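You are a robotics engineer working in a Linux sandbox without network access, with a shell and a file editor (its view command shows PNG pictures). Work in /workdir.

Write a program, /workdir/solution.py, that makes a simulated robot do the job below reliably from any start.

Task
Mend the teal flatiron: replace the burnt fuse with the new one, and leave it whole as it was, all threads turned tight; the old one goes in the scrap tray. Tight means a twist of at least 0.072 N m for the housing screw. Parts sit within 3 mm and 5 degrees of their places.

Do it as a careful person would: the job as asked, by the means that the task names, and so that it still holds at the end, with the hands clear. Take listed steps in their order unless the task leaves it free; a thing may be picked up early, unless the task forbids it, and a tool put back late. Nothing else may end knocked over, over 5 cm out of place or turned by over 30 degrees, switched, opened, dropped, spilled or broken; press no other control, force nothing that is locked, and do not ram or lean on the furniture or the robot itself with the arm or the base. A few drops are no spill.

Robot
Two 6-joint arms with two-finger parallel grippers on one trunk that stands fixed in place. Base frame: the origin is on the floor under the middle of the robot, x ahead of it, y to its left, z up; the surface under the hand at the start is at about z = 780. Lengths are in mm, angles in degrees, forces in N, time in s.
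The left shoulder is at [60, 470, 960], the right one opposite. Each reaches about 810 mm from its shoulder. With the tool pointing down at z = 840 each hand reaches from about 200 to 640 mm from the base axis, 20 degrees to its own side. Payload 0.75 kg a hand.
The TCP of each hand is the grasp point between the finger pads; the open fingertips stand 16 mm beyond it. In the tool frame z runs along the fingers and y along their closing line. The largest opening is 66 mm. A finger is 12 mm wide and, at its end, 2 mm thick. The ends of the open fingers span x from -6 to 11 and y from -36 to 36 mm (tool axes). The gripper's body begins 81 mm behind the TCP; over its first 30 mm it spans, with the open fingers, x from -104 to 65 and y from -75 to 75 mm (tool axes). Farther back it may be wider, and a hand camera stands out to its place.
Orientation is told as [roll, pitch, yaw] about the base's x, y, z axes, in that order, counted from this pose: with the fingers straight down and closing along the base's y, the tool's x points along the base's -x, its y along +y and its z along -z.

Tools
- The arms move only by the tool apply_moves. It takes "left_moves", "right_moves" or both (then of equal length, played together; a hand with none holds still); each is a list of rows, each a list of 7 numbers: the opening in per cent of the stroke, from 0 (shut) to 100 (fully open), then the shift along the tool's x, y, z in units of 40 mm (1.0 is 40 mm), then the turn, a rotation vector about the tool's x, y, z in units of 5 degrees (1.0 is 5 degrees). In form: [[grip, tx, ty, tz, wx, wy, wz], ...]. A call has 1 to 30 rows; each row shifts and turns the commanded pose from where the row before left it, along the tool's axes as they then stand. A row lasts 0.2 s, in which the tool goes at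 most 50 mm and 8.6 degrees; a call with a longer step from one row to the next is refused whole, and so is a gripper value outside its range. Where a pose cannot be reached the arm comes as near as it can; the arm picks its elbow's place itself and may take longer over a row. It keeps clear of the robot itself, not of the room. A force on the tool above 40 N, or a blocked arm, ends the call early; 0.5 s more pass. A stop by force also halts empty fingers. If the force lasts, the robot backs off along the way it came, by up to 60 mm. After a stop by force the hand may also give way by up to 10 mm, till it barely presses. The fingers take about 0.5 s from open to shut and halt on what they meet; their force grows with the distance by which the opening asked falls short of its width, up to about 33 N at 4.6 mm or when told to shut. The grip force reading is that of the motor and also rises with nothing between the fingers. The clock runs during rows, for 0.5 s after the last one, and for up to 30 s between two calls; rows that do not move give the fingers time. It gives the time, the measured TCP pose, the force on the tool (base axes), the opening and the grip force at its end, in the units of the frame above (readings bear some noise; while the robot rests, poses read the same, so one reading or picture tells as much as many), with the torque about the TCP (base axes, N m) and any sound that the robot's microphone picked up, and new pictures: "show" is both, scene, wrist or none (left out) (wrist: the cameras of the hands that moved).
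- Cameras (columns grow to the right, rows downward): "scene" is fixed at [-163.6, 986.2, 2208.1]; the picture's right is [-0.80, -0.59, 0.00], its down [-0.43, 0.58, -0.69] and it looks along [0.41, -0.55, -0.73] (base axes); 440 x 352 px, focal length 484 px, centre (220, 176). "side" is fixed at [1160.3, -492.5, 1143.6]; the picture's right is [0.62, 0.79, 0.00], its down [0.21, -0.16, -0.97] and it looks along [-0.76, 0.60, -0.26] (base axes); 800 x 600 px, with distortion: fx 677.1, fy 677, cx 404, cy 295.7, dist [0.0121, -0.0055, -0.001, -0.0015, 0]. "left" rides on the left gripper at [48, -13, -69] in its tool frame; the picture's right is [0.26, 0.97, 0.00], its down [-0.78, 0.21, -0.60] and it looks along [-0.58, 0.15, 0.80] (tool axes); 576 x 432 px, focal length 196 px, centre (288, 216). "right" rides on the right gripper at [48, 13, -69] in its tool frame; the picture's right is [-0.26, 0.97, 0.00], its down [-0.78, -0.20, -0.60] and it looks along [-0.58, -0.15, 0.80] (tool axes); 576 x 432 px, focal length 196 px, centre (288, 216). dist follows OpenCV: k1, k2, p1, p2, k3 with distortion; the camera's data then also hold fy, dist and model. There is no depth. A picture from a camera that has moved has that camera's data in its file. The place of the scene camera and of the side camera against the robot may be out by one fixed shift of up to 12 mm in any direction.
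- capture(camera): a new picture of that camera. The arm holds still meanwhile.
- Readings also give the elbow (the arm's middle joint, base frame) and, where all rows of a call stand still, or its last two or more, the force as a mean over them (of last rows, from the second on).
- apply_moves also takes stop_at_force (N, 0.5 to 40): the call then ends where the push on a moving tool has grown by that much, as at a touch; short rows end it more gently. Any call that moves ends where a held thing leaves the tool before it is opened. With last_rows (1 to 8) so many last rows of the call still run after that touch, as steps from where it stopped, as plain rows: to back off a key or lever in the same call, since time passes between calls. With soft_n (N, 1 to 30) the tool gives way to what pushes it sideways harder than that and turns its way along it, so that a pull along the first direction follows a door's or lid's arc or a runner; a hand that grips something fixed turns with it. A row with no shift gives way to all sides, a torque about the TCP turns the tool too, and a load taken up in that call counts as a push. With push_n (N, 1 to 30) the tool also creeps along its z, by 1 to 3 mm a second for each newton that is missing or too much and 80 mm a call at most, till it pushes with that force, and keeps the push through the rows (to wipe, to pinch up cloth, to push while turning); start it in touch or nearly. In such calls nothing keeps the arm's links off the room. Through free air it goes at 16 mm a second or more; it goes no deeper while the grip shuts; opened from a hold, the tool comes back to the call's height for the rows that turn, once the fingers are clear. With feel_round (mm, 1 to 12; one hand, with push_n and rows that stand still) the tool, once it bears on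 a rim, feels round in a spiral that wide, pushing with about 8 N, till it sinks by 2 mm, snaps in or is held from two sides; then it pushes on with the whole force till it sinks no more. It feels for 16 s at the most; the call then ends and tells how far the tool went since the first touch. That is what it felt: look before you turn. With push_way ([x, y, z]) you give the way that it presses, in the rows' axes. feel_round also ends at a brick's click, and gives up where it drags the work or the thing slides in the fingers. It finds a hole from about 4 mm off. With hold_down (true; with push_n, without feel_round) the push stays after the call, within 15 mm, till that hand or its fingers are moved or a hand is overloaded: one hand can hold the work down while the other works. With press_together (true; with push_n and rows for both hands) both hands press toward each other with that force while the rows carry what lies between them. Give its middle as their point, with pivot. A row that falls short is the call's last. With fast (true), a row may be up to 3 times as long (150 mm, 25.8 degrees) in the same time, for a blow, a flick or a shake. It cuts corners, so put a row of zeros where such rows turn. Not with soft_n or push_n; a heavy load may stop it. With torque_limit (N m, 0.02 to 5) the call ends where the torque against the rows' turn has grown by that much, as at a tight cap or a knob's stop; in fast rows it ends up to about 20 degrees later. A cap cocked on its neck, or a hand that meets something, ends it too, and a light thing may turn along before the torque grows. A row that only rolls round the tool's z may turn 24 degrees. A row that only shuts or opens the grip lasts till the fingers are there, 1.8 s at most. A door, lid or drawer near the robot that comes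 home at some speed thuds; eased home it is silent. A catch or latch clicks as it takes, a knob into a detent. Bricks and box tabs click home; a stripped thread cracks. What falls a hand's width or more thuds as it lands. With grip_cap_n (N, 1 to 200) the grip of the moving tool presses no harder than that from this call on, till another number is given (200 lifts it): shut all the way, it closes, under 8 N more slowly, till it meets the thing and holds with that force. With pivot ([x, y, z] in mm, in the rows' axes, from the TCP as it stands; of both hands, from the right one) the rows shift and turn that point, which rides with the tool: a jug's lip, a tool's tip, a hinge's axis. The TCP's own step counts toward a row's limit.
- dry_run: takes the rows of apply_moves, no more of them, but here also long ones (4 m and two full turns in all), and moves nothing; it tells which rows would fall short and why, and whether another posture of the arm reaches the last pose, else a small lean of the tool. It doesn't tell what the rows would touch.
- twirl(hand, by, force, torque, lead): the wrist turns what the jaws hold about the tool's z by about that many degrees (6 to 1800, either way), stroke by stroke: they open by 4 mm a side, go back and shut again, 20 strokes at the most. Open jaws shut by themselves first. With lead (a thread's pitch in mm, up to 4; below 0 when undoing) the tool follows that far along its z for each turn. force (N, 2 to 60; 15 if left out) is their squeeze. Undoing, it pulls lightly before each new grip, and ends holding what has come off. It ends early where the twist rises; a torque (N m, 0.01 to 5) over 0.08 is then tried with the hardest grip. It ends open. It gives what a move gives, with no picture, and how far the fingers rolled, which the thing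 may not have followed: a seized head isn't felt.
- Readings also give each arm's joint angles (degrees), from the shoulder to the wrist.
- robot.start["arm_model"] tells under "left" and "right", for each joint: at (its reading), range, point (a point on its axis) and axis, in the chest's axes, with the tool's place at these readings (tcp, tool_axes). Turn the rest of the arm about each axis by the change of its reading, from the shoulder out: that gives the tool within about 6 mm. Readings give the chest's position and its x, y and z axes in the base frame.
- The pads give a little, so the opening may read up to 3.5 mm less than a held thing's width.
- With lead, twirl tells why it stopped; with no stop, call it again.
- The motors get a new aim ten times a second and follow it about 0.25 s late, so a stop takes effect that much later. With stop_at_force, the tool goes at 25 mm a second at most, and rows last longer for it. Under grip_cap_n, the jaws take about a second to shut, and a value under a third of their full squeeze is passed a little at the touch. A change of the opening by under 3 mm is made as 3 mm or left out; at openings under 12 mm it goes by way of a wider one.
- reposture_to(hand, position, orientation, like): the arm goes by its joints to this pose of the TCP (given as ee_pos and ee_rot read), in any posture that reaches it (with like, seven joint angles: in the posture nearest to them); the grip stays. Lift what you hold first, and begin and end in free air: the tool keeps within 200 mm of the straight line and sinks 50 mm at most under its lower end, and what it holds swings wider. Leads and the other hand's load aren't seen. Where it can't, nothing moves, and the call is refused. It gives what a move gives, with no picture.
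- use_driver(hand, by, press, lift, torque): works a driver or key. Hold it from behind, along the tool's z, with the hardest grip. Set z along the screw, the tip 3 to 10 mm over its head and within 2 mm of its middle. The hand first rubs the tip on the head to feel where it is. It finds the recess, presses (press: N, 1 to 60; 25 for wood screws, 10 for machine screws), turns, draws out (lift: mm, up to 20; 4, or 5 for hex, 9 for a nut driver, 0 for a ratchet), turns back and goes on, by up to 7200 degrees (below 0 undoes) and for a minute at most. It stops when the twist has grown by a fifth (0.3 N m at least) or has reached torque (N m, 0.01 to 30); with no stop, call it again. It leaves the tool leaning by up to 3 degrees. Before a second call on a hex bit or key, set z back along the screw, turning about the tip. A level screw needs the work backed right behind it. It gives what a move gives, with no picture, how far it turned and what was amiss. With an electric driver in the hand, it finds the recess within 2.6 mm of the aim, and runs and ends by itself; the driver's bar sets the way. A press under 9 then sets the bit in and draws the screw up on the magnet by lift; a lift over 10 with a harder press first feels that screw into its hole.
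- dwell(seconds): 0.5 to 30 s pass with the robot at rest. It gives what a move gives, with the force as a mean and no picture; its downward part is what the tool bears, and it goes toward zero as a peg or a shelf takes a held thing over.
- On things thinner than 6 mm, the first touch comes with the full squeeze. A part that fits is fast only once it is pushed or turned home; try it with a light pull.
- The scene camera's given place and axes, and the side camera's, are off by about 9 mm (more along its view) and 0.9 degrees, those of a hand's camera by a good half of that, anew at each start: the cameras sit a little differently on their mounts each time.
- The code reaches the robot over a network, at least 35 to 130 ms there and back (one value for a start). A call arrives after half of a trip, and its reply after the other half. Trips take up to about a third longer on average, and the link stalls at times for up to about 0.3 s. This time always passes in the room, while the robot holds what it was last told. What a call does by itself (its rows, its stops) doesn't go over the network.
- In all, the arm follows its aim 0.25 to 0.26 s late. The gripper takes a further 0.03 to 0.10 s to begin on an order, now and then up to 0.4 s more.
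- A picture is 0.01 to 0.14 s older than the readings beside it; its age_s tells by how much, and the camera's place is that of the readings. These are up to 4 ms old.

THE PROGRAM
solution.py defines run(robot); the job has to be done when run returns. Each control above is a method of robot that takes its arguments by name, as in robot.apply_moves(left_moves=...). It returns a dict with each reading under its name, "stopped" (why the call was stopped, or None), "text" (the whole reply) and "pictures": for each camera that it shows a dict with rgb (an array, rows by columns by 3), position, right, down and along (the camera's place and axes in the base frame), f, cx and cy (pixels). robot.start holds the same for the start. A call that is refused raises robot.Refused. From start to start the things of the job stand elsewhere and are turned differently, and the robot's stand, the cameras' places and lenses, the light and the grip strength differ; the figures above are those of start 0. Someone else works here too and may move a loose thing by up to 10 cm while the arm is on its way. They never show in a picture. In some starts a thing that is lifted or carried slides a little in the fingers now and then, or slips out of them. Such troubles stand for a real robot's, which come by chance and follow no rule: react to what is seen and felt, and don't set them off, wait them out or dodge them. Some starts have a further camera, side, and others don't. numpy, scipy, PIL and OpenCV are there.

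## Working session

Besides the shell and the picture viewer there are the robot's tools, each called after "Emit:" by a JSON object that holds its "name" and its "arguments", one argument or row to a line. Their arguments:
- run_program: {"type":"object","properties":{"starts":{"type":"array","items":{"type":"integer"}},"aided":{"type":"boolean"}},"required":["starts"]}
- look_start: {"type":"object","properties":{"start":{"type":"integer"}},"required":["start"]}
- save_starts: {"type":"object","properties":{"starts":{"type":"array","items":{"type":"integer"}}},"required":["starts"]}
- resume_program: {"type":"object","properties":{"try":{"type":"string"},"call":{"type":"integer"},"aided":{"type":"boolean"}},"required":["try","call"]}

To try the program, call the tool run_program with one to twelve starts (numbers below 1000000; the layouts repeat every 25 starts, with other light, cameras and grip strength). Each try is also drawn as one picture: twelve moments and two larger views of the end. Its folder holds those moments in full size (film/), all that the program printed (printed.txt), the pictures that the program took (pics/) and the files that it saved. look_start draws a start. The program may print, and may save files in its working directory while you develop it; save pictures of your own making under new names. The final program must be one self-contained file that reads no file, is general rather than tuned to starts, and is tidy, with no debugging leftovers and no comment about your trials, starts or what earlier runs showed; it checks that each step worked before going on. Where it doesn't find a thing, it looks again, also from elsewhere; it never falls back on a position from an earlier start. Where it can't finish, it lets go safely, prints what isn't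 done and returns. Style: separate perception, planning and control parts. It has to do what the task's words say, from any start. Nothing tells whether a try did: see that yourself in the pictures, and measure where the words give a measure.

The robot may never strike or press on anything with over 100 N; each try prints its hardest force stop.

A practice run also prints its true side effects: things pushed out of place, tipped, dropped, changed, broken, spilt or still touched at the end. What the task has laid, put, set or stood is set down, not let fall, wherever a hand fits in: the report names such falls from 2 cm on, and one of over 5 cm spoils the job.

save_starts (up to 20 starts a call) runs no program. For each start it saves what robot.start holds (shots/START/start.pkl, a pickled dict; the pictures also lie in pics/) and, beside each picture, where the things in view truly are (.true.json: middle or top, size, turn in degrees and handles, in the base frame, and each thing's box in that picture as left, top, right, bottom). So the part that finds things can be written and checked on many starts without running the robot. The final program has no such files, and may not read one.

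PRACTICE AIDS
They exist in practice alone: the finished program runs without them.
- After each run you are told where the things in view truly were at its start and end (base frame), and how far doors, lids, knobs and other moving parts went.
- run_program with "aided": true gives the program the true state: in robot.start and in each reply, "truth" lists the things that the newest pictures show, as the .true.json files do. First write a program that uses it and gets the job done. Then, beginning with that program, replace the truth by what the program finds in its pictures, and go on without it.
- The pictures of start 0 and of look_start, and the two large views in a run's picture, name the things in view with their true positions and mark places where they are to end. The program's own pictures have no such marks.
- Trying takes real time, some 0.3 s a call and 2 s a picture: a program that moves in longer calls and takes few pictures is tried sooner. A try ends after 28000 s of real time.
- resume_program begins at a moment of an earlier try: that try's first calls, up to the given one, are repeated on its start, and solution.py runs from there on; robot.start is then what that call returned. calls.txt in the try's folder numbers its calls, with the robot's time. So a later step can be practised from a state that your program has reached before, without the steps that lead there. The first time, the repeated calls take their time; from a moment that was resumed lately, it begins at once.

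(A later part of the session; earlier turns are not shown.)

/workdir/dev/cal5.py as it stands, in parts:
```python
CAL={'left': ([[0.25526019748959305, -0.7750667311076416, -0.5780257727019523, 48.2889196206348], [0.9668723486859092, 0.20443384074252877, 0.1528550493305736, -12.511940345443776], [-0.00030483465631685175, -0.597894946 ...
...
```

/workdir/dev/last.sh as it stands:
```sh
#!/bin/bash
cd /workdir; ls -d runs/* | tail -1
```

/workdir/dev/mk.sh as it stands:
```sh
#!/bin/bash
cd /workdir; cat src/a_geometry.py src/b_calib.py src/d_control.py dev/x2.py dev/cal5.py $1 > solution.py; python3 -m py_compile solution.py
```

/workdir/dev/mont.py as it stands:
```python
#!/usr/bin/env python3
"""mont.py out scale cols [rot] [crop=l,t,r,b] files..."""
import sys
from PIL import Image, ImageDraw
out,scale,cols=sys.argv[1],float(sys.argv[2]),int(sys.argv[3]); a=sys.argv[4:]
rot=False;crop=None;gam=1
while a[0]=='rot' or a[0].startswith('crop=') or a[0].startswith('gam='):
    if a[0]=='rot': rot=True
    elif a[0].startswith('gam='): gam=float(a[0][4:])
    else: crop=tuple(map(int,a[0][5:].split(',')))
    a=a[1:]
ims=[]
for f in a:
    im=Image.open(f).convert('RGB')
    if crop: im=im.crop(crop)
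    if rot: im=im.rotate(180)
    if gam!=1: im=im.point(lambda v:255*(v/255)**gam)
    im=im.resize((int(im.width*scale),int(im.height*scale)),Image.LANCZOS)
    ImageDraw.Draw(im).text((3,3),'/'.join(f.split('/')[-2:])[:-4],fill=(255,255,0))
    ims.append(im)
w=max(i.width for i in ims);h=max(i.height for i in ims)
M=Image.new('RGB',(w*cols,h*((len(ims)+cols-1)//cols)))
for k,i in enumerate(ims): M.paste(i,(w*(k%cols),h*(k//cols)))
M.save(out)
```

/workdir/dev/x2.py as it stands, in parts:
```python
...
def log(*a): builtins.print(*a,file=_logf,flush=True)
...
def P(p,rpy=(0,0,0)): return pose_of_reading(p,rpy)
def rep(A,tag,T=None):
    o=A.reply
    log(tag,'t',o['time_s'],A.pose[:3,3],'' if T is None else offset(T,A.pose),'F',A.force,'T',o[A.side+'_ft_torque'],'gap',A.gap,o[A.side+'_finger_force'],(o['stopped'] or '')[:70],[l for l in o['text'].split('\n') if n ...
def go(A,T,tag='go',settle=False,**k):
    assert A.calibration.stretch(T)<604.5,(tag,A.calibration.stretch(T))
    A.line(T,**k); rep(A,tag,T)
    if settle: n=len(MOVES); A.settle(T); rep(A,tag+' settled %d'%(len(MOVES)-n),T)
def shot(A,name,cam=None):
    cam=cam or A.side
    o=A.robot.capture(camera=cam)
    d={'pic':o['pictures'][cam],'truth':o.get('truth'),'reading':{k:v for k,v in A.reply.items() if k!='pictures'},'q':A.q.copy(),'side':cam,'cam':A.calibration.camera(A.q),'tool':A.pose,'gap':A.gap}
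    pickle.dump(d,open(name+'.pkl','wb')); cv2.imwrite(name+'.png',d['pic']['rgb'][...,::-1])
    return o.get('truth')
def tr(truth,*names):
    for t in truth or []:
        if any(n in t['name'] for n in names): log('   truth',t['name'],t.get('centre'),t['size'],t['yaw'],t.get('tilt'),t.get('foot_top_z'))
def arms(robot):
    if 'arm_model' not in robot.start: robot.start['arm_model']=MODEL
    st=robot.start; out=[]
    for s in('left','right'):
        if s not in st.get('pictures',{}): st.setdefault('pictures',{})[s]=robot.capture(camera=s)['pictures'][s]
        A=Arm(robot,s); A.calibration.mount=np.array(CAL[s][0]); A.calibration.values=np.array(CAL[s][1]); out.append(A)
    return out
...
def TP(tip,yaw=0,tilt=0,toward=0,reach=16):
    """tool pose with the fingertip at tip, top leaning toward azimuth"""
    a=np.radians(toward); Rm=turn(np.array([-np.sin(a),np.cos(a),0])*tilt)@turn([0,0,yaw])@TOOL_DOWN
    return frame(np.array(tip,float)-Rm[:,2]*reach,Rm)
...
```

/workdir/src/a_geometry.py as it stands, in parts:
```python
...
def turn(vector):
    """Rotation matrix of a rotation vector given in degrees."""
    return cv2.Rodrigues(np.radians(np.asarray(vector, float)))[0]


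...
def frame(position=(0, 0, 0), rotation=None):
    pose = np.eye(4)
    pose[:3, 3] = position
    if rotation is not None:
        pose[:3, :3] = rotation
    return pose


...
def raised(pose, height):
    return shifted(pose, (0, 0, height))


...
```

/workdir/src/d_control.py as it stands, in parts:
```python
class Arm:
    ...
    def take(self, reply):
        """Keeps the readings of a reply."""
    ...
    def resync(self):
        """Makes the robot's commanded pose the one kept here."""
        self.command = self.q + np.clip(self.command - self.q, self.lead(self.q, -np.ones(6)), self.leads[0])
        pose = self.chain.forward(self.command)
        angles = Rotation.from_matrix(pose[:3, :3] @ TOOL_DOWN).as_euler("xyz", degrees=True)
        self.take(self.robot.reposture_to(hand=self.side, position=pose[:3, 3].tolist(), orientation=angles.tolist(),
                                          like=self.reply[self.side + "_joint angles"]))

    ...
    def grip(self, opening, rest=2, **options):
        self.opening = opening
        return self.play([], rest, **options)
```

```bash
cd /workdir && D=$(dev/last.sh); cat $D/log.txt | grep -v 'screwdriver' | cut -c1-260; tail -2 $D/calls.txt; dev/mont.py v/a.png 2.4 3 crop=190,120,390,270 $D/c[0123].png $D/d?.png
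```

```text
open t 162.8 [354.1 220.2 870.9]  F [ 0.1 -0.6 -0.1] T [0.02, 0.0, -0.03] gap 15.7 0.0  
   truth housing screw [356.0, 29.0, 850.0] [9.0, 9.0, 15.0] 90.0 0 [843.0, 858.0]
   truth housing screw [355.0, 218.0, 851.0] [9.0, 9.0, 15.0] -150.0 0 [843.0, 858.0]
go t 167.5 [353.7 260.9 999.7] [-0.3  0.9 -0.3  0.3  0.3 -0.1] F [ 1.1  0.1 -2.4] T [-0.05, -0.08, 0.04] gap 15.7 0.0  
go t 169.2 [300.6 330.7 997.2] [ 0.6  0.7 -2.8 -0.1  0.5 -0.2] F [ 2.7 -1.6  0.8] T [0.02, 0.11, 0.01] gap 15.7 0.1  
go t 173.8 [354.5 -27.3 959.8] [-0.5 -2.3 -5.4 -0.5  0.  -0. ] F [-4.  -6.1 -1.6] T [0.07, -0.09, -0.02] gap 16.0 0.1  
go t 175.4 [353.7  18.7 881.6] [-1.3 -2.3 -6.6 -0.6  0.5  0.3] F [-4.  -5.4 -0.2] T [-0.06, 0.07, 0.01] gap 16.0 0.0  
go settled 6 t 181.4 [355.1  20.8 887. ] [ 0.1 -0.3 -1.3 -0.2  0.   0. ] F [ 3.3  4.6 -1.4] T [-0.1, 0.03, -0.01] gap 16.0 0.1  
go t 183.3 [355.3  24.4 871.7] [ 0.3 -0.8 -3.7 -0.5  0.   0.2] F [-3.1 -4.1  2. ] T [-0.08, 0.06, 0.03] gap 16.0 0.1  
go settled 6 t 189.2 [354.2  24.9 872. ] [-0.8 -0.3 -3.5 -0.4  0.3  0.3] F [4.2 5.2 0.5] T [-0.08, 0.08, 0.03] gap 16.0 0.0  
go t 190.6 [356.   26.3 871.3] [ 1.  -0.7  1.6  0.1 -0.1 -0.2] F [ 0.7 -2.  14.1] T [-0.24, 0.14, 0.04] gap 16.2 0.6  
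go settled 6 t 196.5 [356.2  28.2 871.5] [ 1.2  1.1  1.7  0.6 -0.3 -0. ] F [ 1.4 -4.9 13.4] T [-0.25, 0.19, 0.02] gap 16.0 0.3  
back t 197.8 [357.4  29.7 872.5]  F [ 2.9  0.9 11. ] T [-0.03, -0.16, 0.07] gap 16.5 1.6  
twirl {'by': -40, 'force': 30, 'lead': -1.0} t 203.0 [350.9  27.2 872.3]  F [1.3 1.1 2.1] T [-0.01, -0.06, 0.0] gap 14.3 0.2  ['fingers rolled: -40.0', 'strokes: 1']
   truth teal housing [354.0, 135.0, 874.0] [247.0, 119.0, 105.0] 88.0 0 [821.0, 927.0]
   truth housing screw [352.0, 28.0, 850.0] [9.0, 9.0, 15.0] 109.0 0 [843.0, 858.0]
   truth housing screw [357.0, 217.0, 851.0] [9.0, 9.0, 15.0] -152.0 0 [843.0, 858.0]
back t 204.1 [351.5  26.6 872.5]  F [ 0.4 -2.   2. ] T [0.12, -0.12, -0.01] gap 15.1 0.8  
twirl {'by': -40, 'force': 30, 'lead': -1.0} t 209.3 [350.   26.3 872.4]  F [ 0.1 -0.8  1.3] T [0.05, -0.08, -0.04] gap 14.3 0.2  ['fingers rolled: -40.0', 'strokes: 1']
   truth teal housing [354.0, 135.0, 874.0] [247.0, 119.0, 105.0] 88.0 0 [821.0, 927.0]
   truth housing screw [352.0, 27.0, 850.0] [9.0, 9.0, 15.0] 135.0 0 [843.0, 858.0]
   truth housing screw [357.0, 216.0, 851.0] [9.0, 9.0, 15.0] -152.0 0 [843.0, 858.0]
back t 210.4 [351.8  26.1 872.4]  F [2.2 0.2 3.9] T [-0.09, -0.03, 0.04] gap 14.6 0.9  
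twirl {'by': -40, 'force': 30, 'lead': -1.0} t 215.6 [348.9  24.3 872.7]  F [-2.  -3.2 -1.5] T [0.08, -0.06, 0.0] gap 14.3 0.1  ['fingers rolled: -40.0', 'strokes: 1']
   truth teal housing [354.0, 133.0, 874.0] [247.0, 119.0, 105.0] 88.0 0 [821.0, 927.0]
   truth housing screw [352.0, 26.0, 850.0] [9.0, 9.0, 15.0] 171.0 0 [843.0, 858.0]
   truth housing screw [358.0, 215.0, 851.0] [9.0, 9.0, 15.0] -152.0 0 [843.0, 858.0]
back t 216.7 [351.1  24.4 872.8]  F [ 1.4 -1.2 -1.2] T [0.02, -0.07, -0.03] gap 14.6 1.0  
twirl {'by': -40, 'force': 30, 'lead': -1.0} t 221.9 [348.6  24.1 876. ]  F [-1.9 -3.3 -1.2] T [0.1, -0.02, 0.04] gap 14.3 0.1  ['fingers rolled: -40.0', 'strokes: 1']
   truth teal housing [354.0, 134.0, 874.0] [247.0, 119.0, 105.0] 89.0 0 [821.0, 927.0]
   truth housing screw [353.0, 27.0, 851.0] [9.0, 9.0, 15.0] -134.0 0 [843.0, 858.0]
   truth housing screw [357.0, 216.0, 851.0] [9.0, 9.0, 15.0] -152.0 0 [843.0, 858.0]
174 221.9 s twirl
175 221.9 s capture
```

View /workdir/v/a.png

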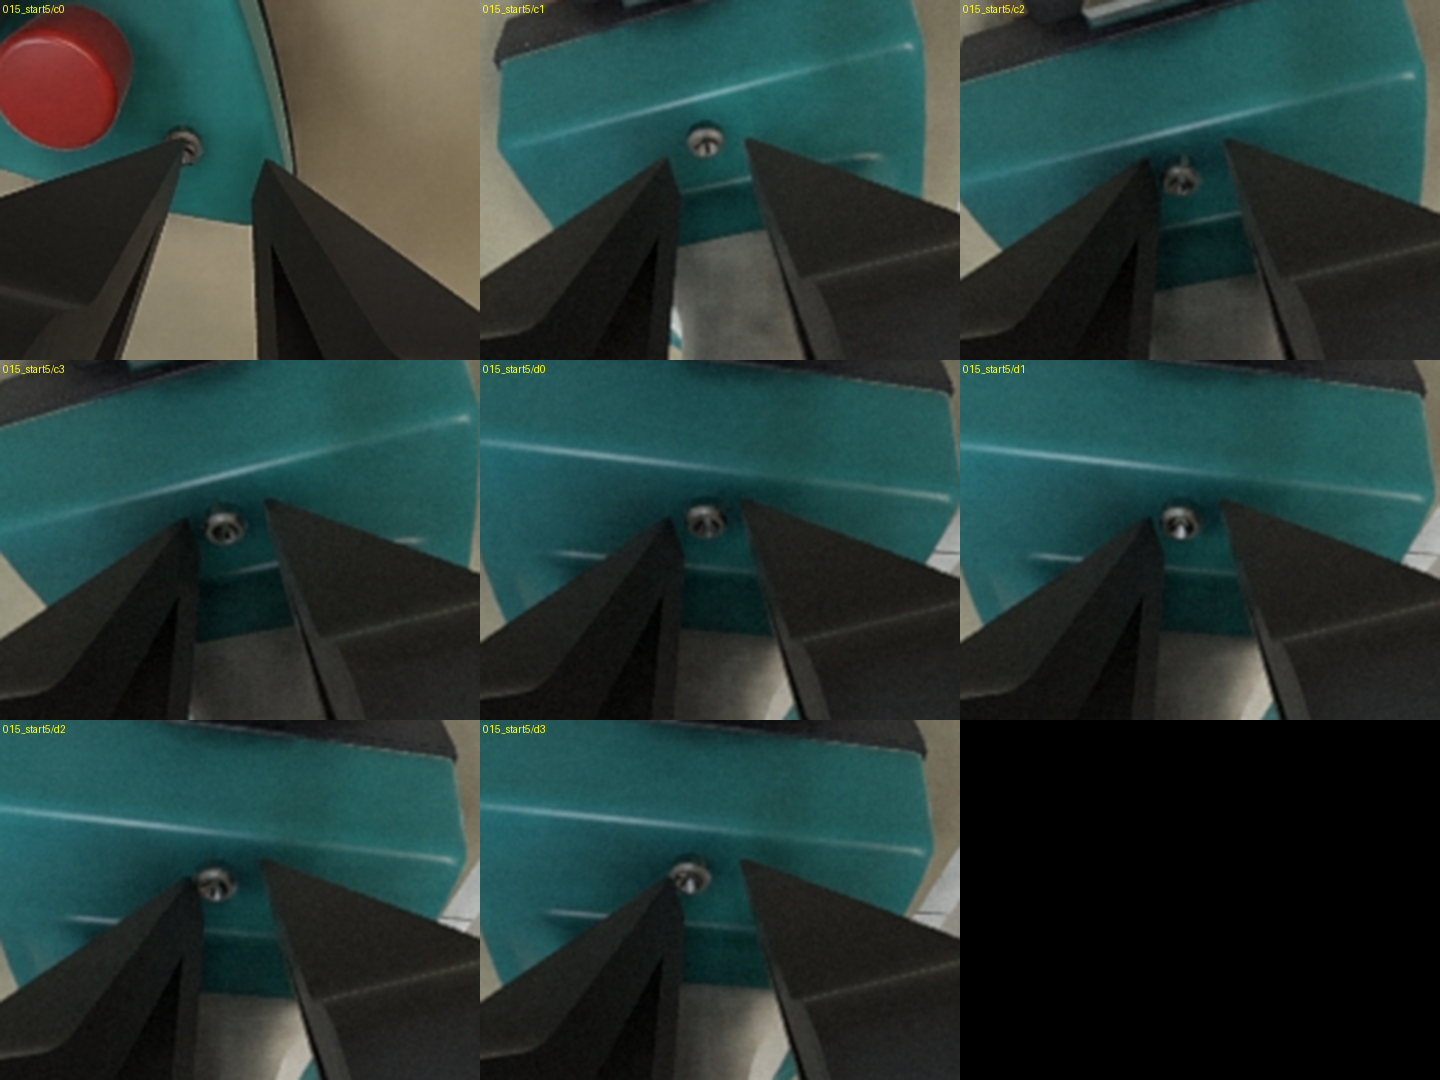

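```bash
cd /workdir && cat > dev/e12.py <<'EOF'
def run(robot):
    L,R=arms(robot); L.opening=16;R.opening=16
    R.take(robot.apply_moves(right_moves=[[24,0,0,-.25,0,0,0]]*3)); L.resync(); R.resync()
    go(R,TP([355,-60,950],90,18,-90)); R.grip(66)
    go(R,TP([290,-120,890],60,25,-120)); shot(R,'w0')
    Y=[0,0,-90]
    L.grip(60)
    go(L,P([354,114,980],Y)); go(L,P([354,114,945],Y),settle=True); shot(L,'g0')
    go(L,P([354,114,915],Y),step=5,settle=True); shot(L,'g1')
    L.grip(0,grip_cap_n=200); rep(L,'grip'); tr(shot(L,'g2'),'housing','needle')
    for k in range(1,5):
        go(L,P([354,114,915+k*4],Y),'up',step=2)
        if L.force[2]<-20: break
    tr(shot(L,'g3'),'housing','needle','skirt','sole'); shot(L,'g3s','side'); shot(R,'w1')
EOF
dev/mk.sh dev/e12.py
```

```text
(no output)
```

Emit:
{"name": "resume_program", "arguments": {
  "try": "015_start5",
  "call": 175,
  "aided": true
}}

```text
start 5: the program ran to its end; ended at 251 s after 27 calls; force stops 0; side effects: ti housing is still touched; picture: runs/016_start5/film.png
truly, at the start (base frame, mm): black skirt middle [355.0, 133.0, 818.0], turned 90.0 degrees; teal housing middle [354.0, 132.0, 874.0], turned 90.0 degrees; new fuse middle [461.0, -13.0, 800.0], turned -53.0 degrees; housing screw middle [355.0, 214.0, 850.0], turned 90.0 degrees; red steam needle middle [355.0, 187.0, 841.0], turned 90.0 degrees; white heel rest middle [355.0, 16.0, 856.0], turned 90.0 degrees; scrap top [415.0, -190.0, 797.0], turned -90.0 degrees; cross screwdriver middle [300.0, -150.0, 808.0], turned -90.0 degrees; scrap tray middle [415.0, -190.0, 804.0], turned -90.0 degrees; grey soleplate middle [355.0, 118.0, 822.0], turned 90.0 degrees; iron job board middle [415.0, 120.0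, 791.0], turned -90.0 degrees
truly, at the end (base frame, mm): black skirt middle [351.0, 138.0, 826.0], turned 90.0 degrees; teal housing middle [350.0, 136.0, 883.0], turned 90.0 degrees; new fuse middle [461.0, -13.0, 800.0], turned -53.0 degrees; housing screw middle [351.0, 29.0, 857.0], turned -133.0 degrees; housing screw middle [351.0, 218.0, 860.0], turned -151.0 degrees; red steam needle middle [351.0, 191.0, 850.0], turned 91.0 degrees; white heel rest middle [498.0, 418.0, 837.0], turned 91.0 degrees; scrap top [415.0, -190.0, 797.0], turned -90.0 degrees; cross screwdriver middle [300.0, -150.0, 808.0], turned -90.0 degrees; grey soleplate middle [352.0, 123.0, 830.0], turned 90.0 degrees; iron job board middle [415.0, 120.0, 791.0], turned -90.0 degrees; scrap tray middle [415.0, -190.0, 804.0], turned -90.0 degrees; iron leaflet middle [695.0, 400.0, 913.0], turned -90.0 degrees
```

```bash
cd /workdir && D=$(dev/last.sh); cat $D/log.txt | grep -v 'screwdriver' | cut -c1-260 | tail -n +7; tail -1 $D/calls.txt; python3 -c "
from PIL import Image
Image.open('$D/g3s.png').crop((250,150,538,366)).resize((576,432),Image.LANCZOS).save('v/t.png')"; dev/mont.py v/a.png 1.2 2 $D/g1.png $D/g3.png v/t.png $D/w1.png
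```

```text
go settled 2 t 242.1 [353.7 114.6 913.9] [-0.3  0.6 -1.1  0.1 -0.1  0.1] F [ 2.4 -3.5 -0.6] T [0.14, 0.02, 0.01] gap 60.2 0.1  
grip t 243.4 [353.6 114.5 914.3]  F [ 3.2 -2.4 -0.1] T [0.04, 0.09, -0.04] gap 29.7 33.6  
   truth teal housing [353.0, 135.0, 875.0] [247.0, 119.0, 105.0] 89.0 1 [821.0, 928.0]
   truth housing screw [353.0, 27.0, 851.0] [9.0, 9.0, 15.0] -134.0 1 [843.0, 858.0]
   truth red steam needle [355.0, 189.0, 841.0] [22.0, 22.0, 66.0] 90.0 1 [808.0, 874.0]
up t 244.9 [352.5 115.6 915.8] [-1.5  1.6 -3.2  0.4  0.3  0. ] F [-0.9  1.7 -6.7] T [-0.02, -0.24, 0.06] gap 29.4 33.1  
up t 246.5 [352.2 116.2 916.8] [-1.8  2.2 -6.2  0.6  0.5 -0. ] F [ -0.6   1.7 -10.8] T [-0.04, -0.27, 0.05] gap 29.4 33.0  
up t 248.5 [352.1 116.5 919.9] [-1.9  2.5 -7.1  0.9  0.7 -0.2] F [ -0.5   2.1 -10.2] T [0.0, -0.22, 0.05] gap 29.4 32.8  
up t 250.5 [351.1 115.9 922.1] [-2.9  1.9 -8.9  1.1  0.9  0.2] F [ -1.8   2.1 -11.3] T [-0.06, -0.02, -0.02] gap 29.4 32.9  
   truth black skirt [351.0, 139.0, 826.0] [249.0, 122.0, 35.0] 90.0 1 [806.0, 847.0]
   truth teal housing [350.0, 136.0, 882.0] [247.0, 119.0, 105.0] 90.0 1 [827.0, 938.0]
   truth housing screw [351.0, 29.0, 857.0] [9.0, 9.0, 15.0] -133.0 1 [849.0, 864.0]
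   truth red steam needle [351.0, 191.0, 850.0] [22.0, 22.0, 66.0] 91.0 1 [817.0, 883.0]
   truth grey soleplate [352.0, 123.0, 830.0] [253.0, 106.0, 58.0] 90.0 1 [797.0, 862.0]
202 250.8 s capture
```

View /workdir/v/a.png

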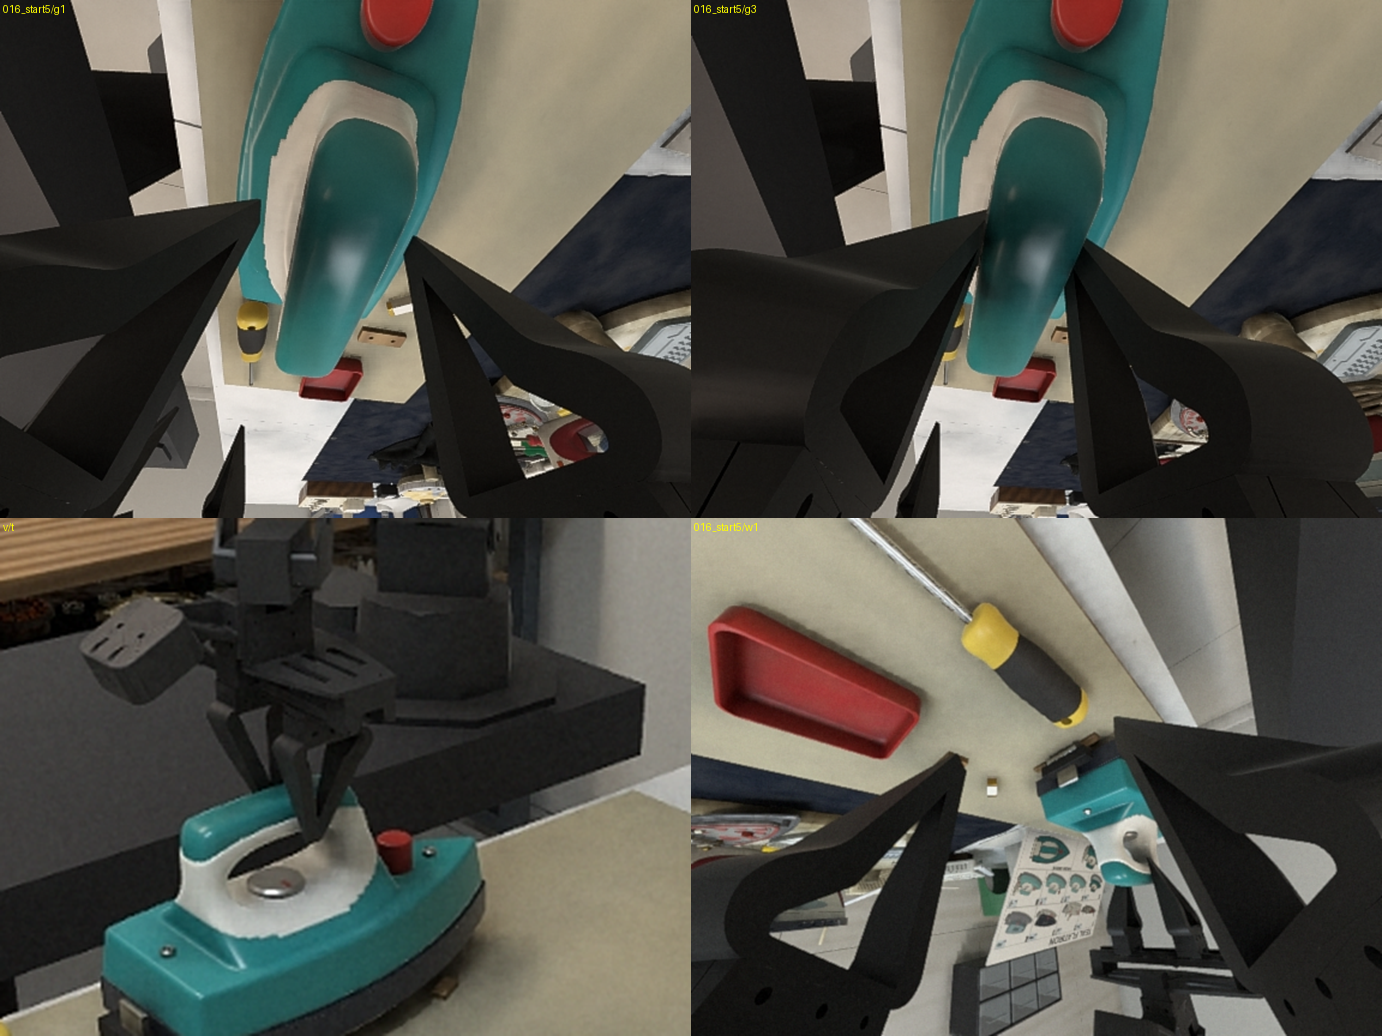

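```bash
cd /workdir && cat > dev/e12.py <<'EOF'
def run(robot):
    L,R=arms(robot); L.opening=16;R.opening=16
    R.take(robot.apply_moves(right_moves=[[24,0,0,-.25,0,0,0]]*2)); L.resync(); R.resync()
    T=TP([353,27,854.5],90,10,-90)
    go(R,T@frame((0,0,-15)),step=3,settle=True); shot(R,'c2')
    go(R,T@frame((0,0,-4)),step=2,settle=True)
    go(R,T,step=2); shot(R,'c3')
    R.grip(0,grip_cap_n=200); rep(R,'grip');  tr(shot(R,'d0'),'screw')
    for k in range(1,4):
        go(R,raised(T,1.5*k),'up',step=1.5); tr(shot(R,'d%d'%k),'screw')
    go(R,raised(T,20),'up',step=3); tr(shot(R,'d4'),'screw')
EOF
dev/mk.sh dev/e12.py
```

```text
(no output)
```

Emit:
{"name": "resume_program", "arguments": {
  "try": "015_start5",
  "call": 175,
  "aided": true
}}

```text
start 5: the program ran to its end; ended at 245 s after 27 calls; force stops 0; side effects: none; picture: runs/017_start5/film.png
truly, at the start (base frame, mm): black skirt middle [355.0, 133.0, 818.0], turned 90.0 degrees; teal housing middle [354.0, 132.0, 874.0], turned 90.0 degrees; new fuse middle [461.0, -13.0, 800.0], turned -53.0 degrees; housing screw middle [355.0, 214.0, 850.0], turned 90.0 degrees; red steam needle middle [355.0, 187.0, 841.0], turned 90.0 degrees; white heel rest middle [355.0, 16.0, 856.0], turned 90.0 degrees; scrap top [415.0, -190.0, 797.0], turned -90.0 degrees; cross screwdriver middle [300.0, -150.0, 808.0], turned -90.0 degrees; scrap tray middle [415.0, -190.0, 804.0], turned -90.0 degrees; grey soleplate middle [355.0, 118.0, 822.0], turned 90.0 degrees; iron job board middle [415.0, 120.0, 791.0], turned -90.0 degrees
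truly, at the end (base frame, mm): black skirt middle [353.0, 133.0, 821.0], turned 89.0 degrees; teal housing middle [350.0, 134.0, 877.0], turned 89.0 degrees; new fuse middle [461.0, -13.0, 800.0], turned -53.0 degrees; housing screw middle [350.0, 26.0, 857.0], turned -133.0 degrees; housing screw middle [354.0, 214.0, 851.0], turned -152.0 degrees; red steam needle middle [353.0, 188.0, 842.0], turned 90.0 degrees; white heel rest middle [498.0, 418.0, 837.0], turned 91.0 degrees; scrap top [415.0, -190.0, 797.0], turned -90.0 degrees; grey soleplate middle [353.0, 118.0, 825.0], turned 89.0 degrees; iron job board middle [415.0, 120.0, 791.0], turned -90.0 degrees; cross screwdriver middle [300.0, -150.0, 808.0], turned -90.0 degrees; scrap tray middle [415.0, -190.0, 804.0], turned -90.0 degrees; iron leaflet middle [695.0, 400.0, 913.0], turned -90.0 degrees; red steam seal middle [783.0, -38.0, 809.0], turned -90.0 degrees
```

```bash
cd /workdir && D=$(dev/last.sh); cat $D/log.txt | grep -v 'screwdriver\|21[0-9].0, 85' | cut -c1-260 ; tail -1 $D/calls.txt; dev/mont.py v/a.png 2.4 3 crop=190,120,390,270 $D/c[23].png $D/d[0134].png
```

```text
go t 226.3 [351.5  19.4 878.7] [-1.5 -2.2 -6.4 -0.6  0.3 -0.1] F [-4.2 -6.9 -1.3] T [0.12, -0.04, -0.03] gap 14.3 0.0  
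go settled 2 t 228.3 [352.9  21.9 884.3] [-0.1  0.3 -0.7 -0.  -0.   0.1] F [-0.5 -0.2 -2.2] T [0.11, -0.05, -0.02] gap 14.3 0.0  
go t 230.4 [353.4  21.6 870.9] [ 0.4 -2.  -3.3 -0.4  0.1 -0.1] F [0.8 0.6 9.4] T [-0.22, 0.03, 0.01] gap 14.3 0.1  
go settled 6 t 236.5 [352.9  21.4 871. ] [-0.1 -2.1 -3.2 -0.   0.2 -0.3] F [-1.8 -2.7  2.3] T [0.02, -0.02, -0.02] gap 14.3 0.0  
go t 237.7 [353.5  22.5 871. ] [ 0.5 -1.7  0.7 -0.2  0.2 -0.3] F [-5.2 -8.8  5. ] T [0.0, -0.07, -0.03] gap 14.3 0.2  
grip t 239.0 [353.5  22.7 871. ]  F [-4.4 -8.6  4.7] T [0.05, -0.01, -0.03] gap 7.3 32.9  
   truth housing screw [352.0, 27.0, 851.0] [9.0, 9.0, 15.0] -134.0 0 [843.0, 858.0]
up t 240.3 [353.5  22.7 871. ] [ 0.5 -1.5 -0.8 -0.2  0.1 -0. ] F [-3.2 -5.6  6.7] T [-0.11, 0.04, 0.01] gap 7.3 33.3  
   truth housing screw [352.0, 27.0, 851.0] [9.0, 9.0, 15.0] -133.0 0 [843.0, 858.0]
up t 241.6 [353.5  22.7 871. ] [ 0.5 -1.5 -2.3 -0.3  0.1 -0. ] F [-4.3 -7.7  4. ] T [0.01, -0.03, -0.03] gap 7.3 32.7  
   truth housing screw [352.0, 27.0, 851.0] [9.0, 9.0, 15.0] -133.0 0 [843.0, 858.0]
up t 243.1 [352.4  22.3 871.2] [-0.6 -1.9 -3.5 -0.6  0.2 -0. ] F [-2.2 -2.6 -8.2] T [0.08, -0.1, 0.0] gap 7.3 33.2  
   truth housing screw [352.0, 27.0, 851.0] [9.0, 9.0, 15.0] -133.0 1 [844.0, 859.0]
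up t 245.4 [350.2  21.5 877.5] [ -2.8  -2.7 -12.8  -1.3   0.8   0.1] F [-0.4 -0.2 -7.8] T [0.1, -0.11, -0.04] gap 7.3 33.0  
   truth housing screw [350.0, 26.0, 857.0] [9.0, 9.0, 15.0] -133.0 3 [849.0, 864.0]
202 245.4 s capture
```

View /workdir/v/a.png

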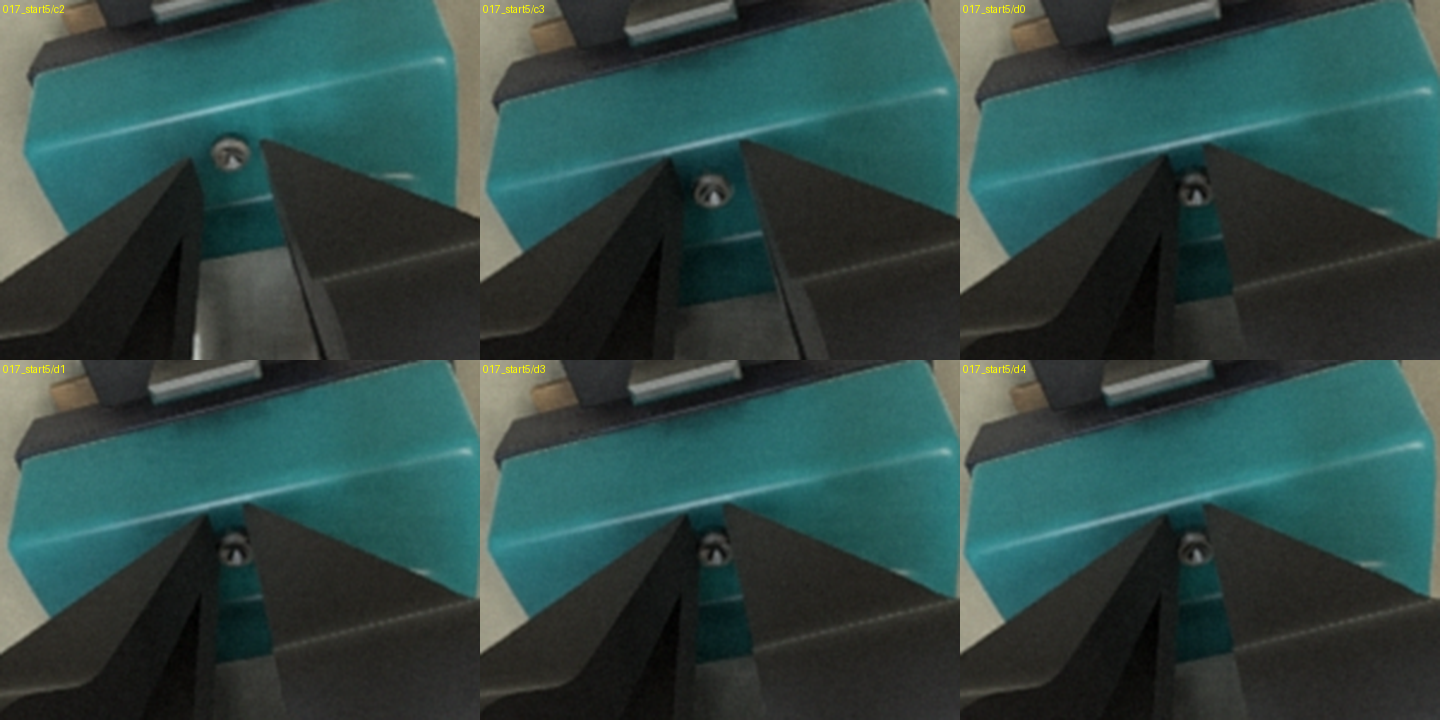

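```bash
cd /workdir && grep -n "" runs/017_start5/calls.txt | sed -n '186,194p'; cat >> dev/x2.py <<'EOF'
def rows(A,r,**k):
    A.take(A.robot.apply_moves(**{A.side+'_moves':r},**k)); return A.reply
def scr(A,y):
    t=A.robot.capture(camera=A.side).get('truth') or []
    return [(x['centre'],x['yaw'],x['tilt'],x['foot_top_z']) for x in t if x['name']=='housing screw' and abs(x['centre'][1]-y)<30]
EOF
cat > dev/e12.py <<'EOF'
def run(robot):
    L,R=arms(robot); L.opening=16;R.opening=16
    rows(R,[[22,0,0,0,0,0,0]]*2+[[22,0,0,-.02,0,0,3]]*2); rep(R,'back')
    for k in range(30):
        rows(R,[[0,0,0,0,0,0,0]]*2+[[0,0,0,-.001,0,0,-3]]*4); rep(R,'turn'); s=scr(R,27); log(s)
        if 'heard' in R.reply['text']: break
        rows(R,[[22,0,0,0,0,0,0]]*2+[[22,0,0,0,0,0,4]]*3)
    shot(R,'d0')
EOF
dev/mk.sh dev/e12.py
```

```text
186:186 232.4 s apply_moves
187:187 233.4 s apply_moves
188:188 234.4 s apply_moves
189:189 235.4 s apply_moves
190:190 236.5 s apply_moves
191:191 237.7 s apply_moves
192:192 237.7 s capture
193:193 239.0 s apply_moves
194:194 239.0 s capture
```

Emit:
{"name": "resume_program", "arguments": {
  "try": "017_start5",
  "call": 194,
  "aided": true
}}

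```text
start 5: the program ran to its end; ended at 358 s after 93 calls; force stops 0; side effects: none; picture: runs/018_start5/film.png
truly, at the start (base frame, mm): black skirt middle [355.0, 133.0, 818.0], turned 90.0 degrees; teal housing middle [354.0, 132.0, 874.0], turned 90.0 degrees; new fuse middle [461.0, -13.0, 800.0], turned -53.0 degrees; housing screw middle [355.0, 214.0, 850.0], turned 90.0 degrees; red steam needle middle [355.0, 187.0, 841.0], turned 90.0 degrees; white heel rest middle [355.0, 16.0, 856.0], turned 90.0 degrees; scrap top [415.0, -190.0, 797.0], turned -90.0 degrees; cross screwdriver middle [300.0, -150.0, 808.0], turned -90.0 degrees; scrap tray middle [415.0, -190.0, 804.0], turned -90.0 degrees; grey soleplate middle [355.0, 118.0, 822.0], turned 90.0 degrees; iron job board middle [415.0, 120.0, 791.0], turned -90.0 degrees
truly, at the end (base frame, mm): black skirt middle [356.0, 141.0, 818.0], turned 91.0 degrees; teal housing middle [355.0, 140.0, 874.0], turned 91.0 degrees; new fuse middle [461.0, -12.0, 800.0], turned -54.0 degrees; housing screw middle [357.0, 33.0, 853.0], turned 61.0 degrees; housing screw middle [354.0, 222.0, 851.0], turned -150.0 degrees; red steam needle middle [355.0, 195.0, 841.0], turned 90.0 degrees; white heel rest middle [498.0, 418.0, 837.0], turned 91.0 degrees; scrap top [415.0, -189.0, 797.0], turned -90.0 degrees; grey soleplate middle [356.0, 126.0, 822.0], turned 91.0 degrees; iron job board middle [415.0, 121.0, 791.0], turned -90.0 degrees; cross screwdriver middle [300.0, -149.0, 808.0], turned -90.0 degrees; scrap tray middle [415.0, -189.0, 804.0], turned -90.0 degrees; iron leaflet middle [695.0, 400.0, 913.0], turned -90.0 degrees; red steam seal middle [783.0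, -38.0, 809.0], turned -90.0 degrees; small screw middle [794.0, -54.0, 809.0], turned 120.0 degrees
```

```bash
cd /workdir && D=$(dev/last.sh); cat $D/log.txt | paste - - | cut -c1-200 ; tail -1 $D/calls.txt
```

```text
back t 240.9 [353.7  24.1 871.2]  F [-2.1 -2.5  3.3] T [0.24, -0.13, 0.1] gap 14.3 1.1  	turn t 243.0 [355.8  22.7 870.9]  F [ 0.2 -2.3  3.4] T [0.0, 0.02, -0.05] gap 7.6 32.7  
[([353.0, 29.0, 851.0], -92.0, 1, [843.0, 858.0])]	turn t 247.4 [356.8  21.3 870.2]  F [-1.7 -3.5  0. ] T [0.09, -0.04, -0.01] gap 0.0 26.2 stopped in row 6 (right hand): the held thing left the tool;
[([356.0, 32.0, 851.0], -60.0, 0, [843.0, 858.0])]	turn t 251.4 [356.8  21.2 870.3]  F [1.1 1.6 1.2] T [-0.11, 0.04, 0.0] gap 0.0 25.6  
[([357.0, 32.0, 851.0], -42.0, 0, [843.0, 858.0])]	turn t 255.3 [356.3  20.8 870. ]  F [ 0.4  2.5 -0.4] T [-0.11, 0.04, 0.02] gap 0.0 25.9  
[([357.0, 32.0, 851.0], 24.0, 0, [843.0, 859.0])]	turn t 259.2 [356.7  20.8 870.4]  F [-0.7 -0.5  0.2] T [0.02, 0.02, 0.0] gap 0.0 25.7  
[([357.0, 32.0, 851.0], 63.0, 0, [844.0, 859.0])]	turn t 263.1 [356.3  21.1 870.4]  F [1.1 2.6 1.4] T [-0.05, 0.01, 0.02] gap 0.0 25.7  
[([357.0, 32.0, 851.0], 97.0, 0, [844.0, 859.0])]	turn t 266.8 [357.4  20.9 871.3]  F [ 0.  -0.2  0.4] T [-0.05, 0.04, 0.02] gap 0.0 25.7  
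[([357.0, 32.0, 851.0], 111.0, 0, [844.0, 859.0])]	turn t 270.7 [356.   21.2 871. ]  F [-1.4 -1.6 -0.6] T [0.02, -0.02, -0.02] gap 0.0 26.2  
[([357.0, 32.0, 851.0], 149.0, 0, [844.0, 859.0])]	turn t 274.5 [356.4  21.  870.3]  F [1.3 2.3 0.5] T [-0.11, 0.09, 0.03] gap 0.0 25.3  
[([357.0, 32.0, 851.0], 173.0, 0, [844.0, 859.0])]	turn t 278.4 [357.   20.5 870.4]  F [ 0.   0.8 -0.3] T [-0.05, 0.06, 0.0] gap 0.0 26.5  
[([357.0, 32.0, 851.0], -167.0, 0, [844.0, 859.0])]	turn t 282.3 [357.2  20.8 871.7]  F [-3.4 -5.5 -0.5] T [0.09, -0.02, -0.01] gap 0.0 25.6  
[([357.0, 32.0, 851.0], -153.0, 0, [844.0, 859.0])]	turn t 286.2 [355.6  21.9 871. ]  F [0.8 0.5 0.1] T [-0.12, 0.09, -0.02] gap 0.0 25.9  
[([357.0, 32.0, 851.0], -129.0, 0, [844.0, 859.0])]	turn t 290.1 [356.7  21.1 870.8]  F [-0.2 -1.3 -0.9] T [0.05, 0.01, -0.01] gap 0.0 25.9  
[([357.0, 32.0, 852.0], -45.0, 0, [844.0, 859.0])]	turn t 294.1 [356.5  21.2 870.8]  F [-2.2 -2.  -0.5] T [0.06, -0.01, 0.02] gap 0.0 25.8  
[([357.0, 32.0, 852.0], 22.0, 0, [844.0, 859.0])]	turn t 297.9 [356.8  21.3 871.5]  F [-0.3  1.3  0.9] T [-0.1, 0.04, 0.02] gap 0.0 25.8  
[([357.0, 32.0, 852.0], 51.0, 0, [844.0, 859.0])]	turn t 302.0 [357.8  21.4 871.5]  F [1.6 0.5 0.4] T [0.04, -0.06, -0.03] gap 0.0 25.6  
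[([357.0, 32.0, 852.0], 100.0, 0, [844.0, 859.0])]	turn t 306.1 [356.2  21.4 871.4]  F [-0.1  1.1  1.1] T [-0.08, 0.02, 0.01] gap 0.0 26.3  
[([357.0, 32.0, 852.0], 136.0, 0, [844.0, 860.0])]	turn t 310.0 [357.1  21.  870.5]  F [0.4 2.1 1.4] T [-0.02, 0.06, -0.01] gap 0.0 26.3  
[([357.0, 33.0, 852.0], -169.0, 0, [845.0, 860.0])]	turn t 313.8 [356.7  21.1 870.5]  F [1.5 1.5 1. ] T [-0.09, 0.0, 0.02] gap 0.0 25.9  
[([357.0, 33.0, 852.0], -158.0, 0, [845.0, 860.0])]	turn t 317.8 [357.8  20.8 871.6]  F [ 0.2 -0.1 -0.2] T [-0.06, 0.06, 0.06] gap 0.0 26.0  
[([357.0, 33.0, 852.0], -154.0, 0, [845.0, 860.0])]	turn t 321.5 [356.6  21.3 871.6]  F [-1.8 -0.7  0.2] T [0.06, -0.1, -0.02] gap 0.0 25.8  
[([357.0, 33.0, 852.0], -120.0, 0, [845.0, 860.0])]	turn t 325.4 [355.7  21.4 870.7]  F [-1.5 -3.1 -1.2] T [0.12, -0.02, -0.03] gap 0.0 26.5  
[([357.0, 33.0, 852.0], -78.0, 0, [845.0, 860.0])]	turn t 329.2 [356.3  21.1 870.7]  F [1.1 0.8 0.9] T [-0.13, 0.04, 0.02] gap 0.0 25.9  
[([357.0, 33.0, 852.0], -32.0, 0, [845.0, 860.0])]	turn t 332.9 [356.7  20.8 870.5]  F [-1.5 -1.4  0.1] T [0.04, -0.02, 0.02] gap 0.0 25.8  
[([357.0, 33.0, 853.0], -2.0, 0, [845.0, 860.0])]	turn t 336.7 [357.1  21.2 870.7]  F [-1.7 -2.3  0.2] T [0.07, -0.05, 0.01] gap 0.0 26.0  
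[([357.0, 33.0, 853.0], 1.0, 0, [845.0, 860.0])]	turn t 340.6 [356.7  20.4 870. ]  F [-1.  -1.1 -0.8] T [0.03, 0.02, 0.03] gap 0.0 25.8  
[([357.0, 33.0, 853.0], 14.0, 0, [845.0, 860.0])]	turn t 344.5 [356.6  20.9 870.2]  F [2.8 3.8 2.7] T [-0.08, 0.04, 0.0] gap 0.0 25.6  
[([357.0, 33.0, 853.0], 14.0, 0, [845.0, 860.0])]	turn t 348.4 [357.   20.3 870. ]  F [-1.  -1.6 -0.7] T [0.03, -0.05, -0.02] gap 0.0 25.9  
[([357.0, 33.0, 853.0], 34.0, 0, [845.0, 860.0])]	turn t 352.2 [357.2  20.9 870.5]  F [-0.4 -1.5 -0.1] T [0.05, -0.01, -0.01] gap 0.0 26.2  
[([357.0, 33.0, 853.0], 40.0, 0, [845.0, 860.0])]	turn t 356.1 [356.6  20.6 870.4]  F [ 0.1  0.1 -0.1] T [-0.06, -0.03, 0.03] gap 0.0 26.0  
[([357.0, 33.0, 853.0], 46.0, 0, [845.0, 860.0])]	
287 358.0 s capture
```

```bash
cd /workdir
dev/mont.py v/a.png 7 2 crop=235,160,355,230 gam=0.6 runs/014_start5/a1.png runs/012_start5/r5.png runs/013_start5/b0.png runs/013_start5/a0.png
```

```text
(no output)
```

View /workdir/v/a.png

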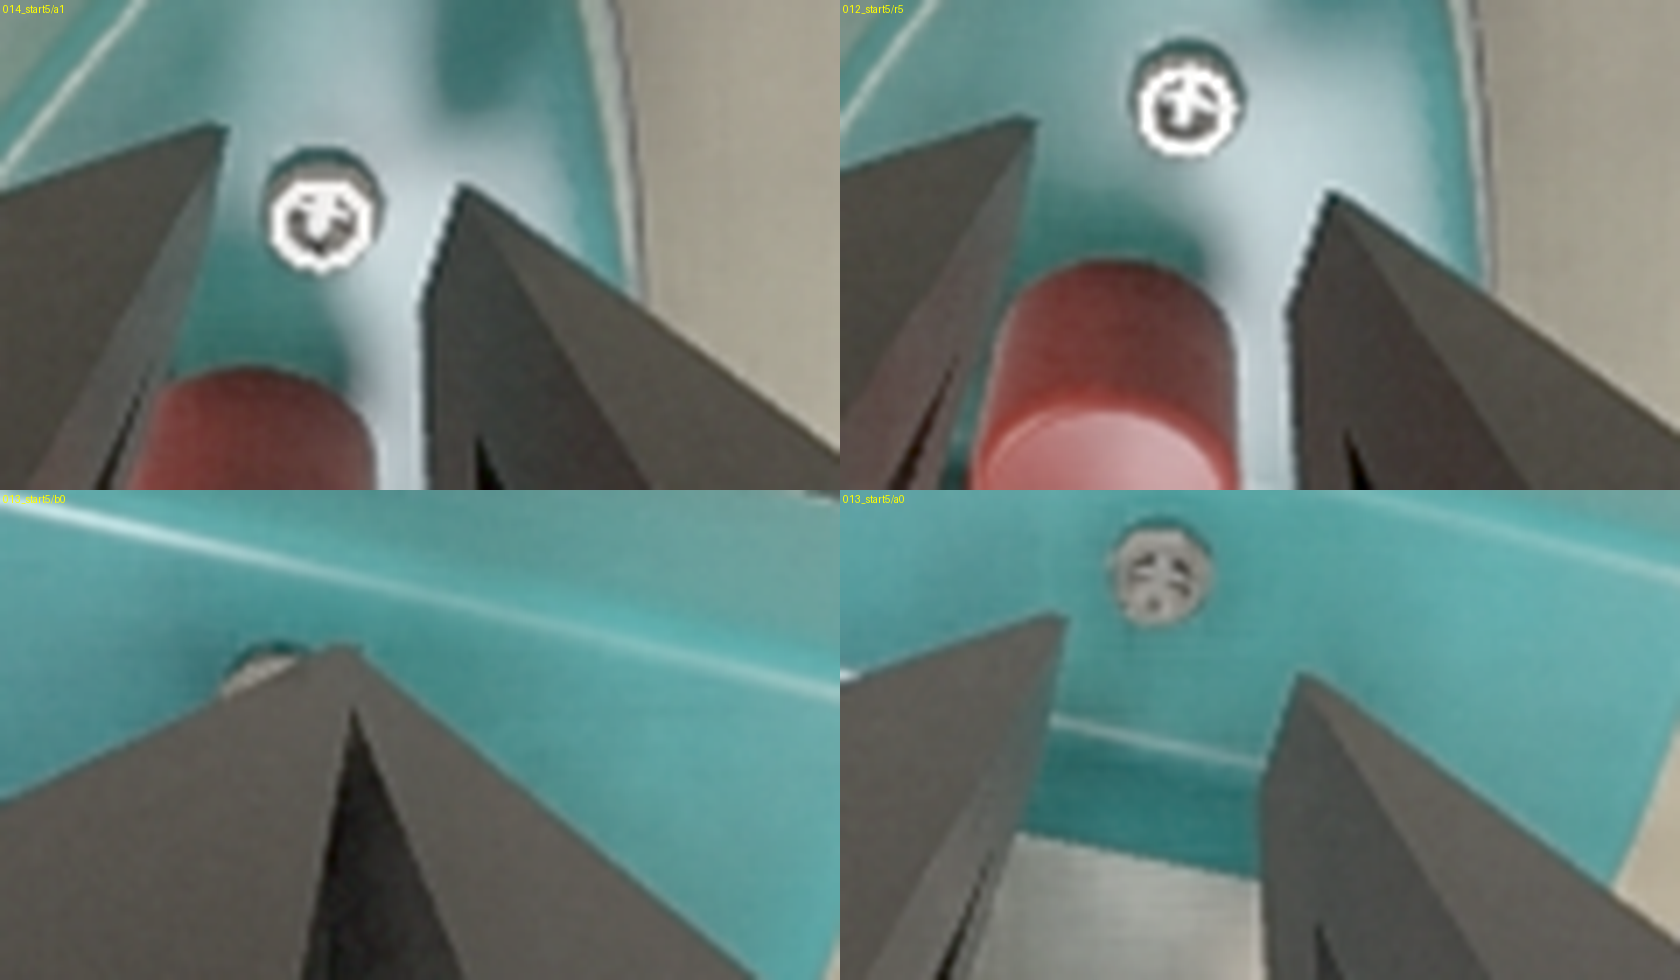

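```bash
cd /workdir && python3 - <<'EOF'
for f in('a_geometry','b_calib','d_control'): exec(open(f'/workdir/src/{f}.py').read())
exec(open('dev/cal5.py').read())
np.set_printoptions(precision=2,suppress=True)
M=np.array(CAL['left'][0]); v=np.array(CAL['left'][1]); 
for name,C in (('nominal',M),('cal',frame(v[15:18],turn(v[18:21]))@M)):
    print(name,C[:3,3])
    for u in ((301,186.1),(295,202.1),(267.9,178.1),(235+(1333-840)/7,160+190/7),(235+(1037-840)/7,160+121/7),(235+353/7,160+(645-490)/7)):
        r=C[:3,:3]@np.array([(u[0]-288)/196,(u[1]-216)/196,1]); print('  ',np.round(u,1),C[:3,3]+r*(16-C[2,3])/r[2])
EOF
```

```text
nominal [ 48.29 -12.51 -69.95]
   [301.  186.1] [ 5.65  5.38 16.  ]
   [295.  202.1] [-4.05  5.1  16.  ]
   [267.9 178.1] [  5.71 -11.18  16.  ]
   [305.4 187.1] [ 5.66  7.66 16.  ]
   [263.1 177.3] [  5.55 -13.46  16.  ]
   [285.4 182.1] [ 5.78 -2.55 16.  ]
cal [ 49.43  -9.78 -65.68]
   [301.  186.1] [ 8.85  7.89 16.  ]
   [295.  202.1] [-0.39  7.62 16.  ]
   [267.9 178.1] [ 8.96 -7.88 16.  ]
   [305.4 187.1] [ 8.85 10.06 16.  ]
   [263.1 177.3] [  8.82 -10.04  16.  ]
   [285.4 182.1] [ 9.    0.33 16.  ]
```

```bash
cd /workdir && python3 - <<'EOF'
from PIL import Image
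def c(f,x,y): 
    im=Image.open(f).convert('RGB').crop((x-20,y-15,x+20,y+35)).point(lambda v:255*(v/255)**.6); return im.resize((400,500),Image.BICUBIC)
M=Image.new('RGB',(1600,500))
for k,(f,x,y) in enumerate([('runs/016_start5/g1.png',215,167),('runs/016_start5/g1.png',342,197),('runs/012_start5/r3.png',238,172),('runs/012_start5/r3.png',325,193)]): M.paste(c(f,x,y),(400*k,0))
M.save('v/a.png')
EOF
```

```text
(no output)
```

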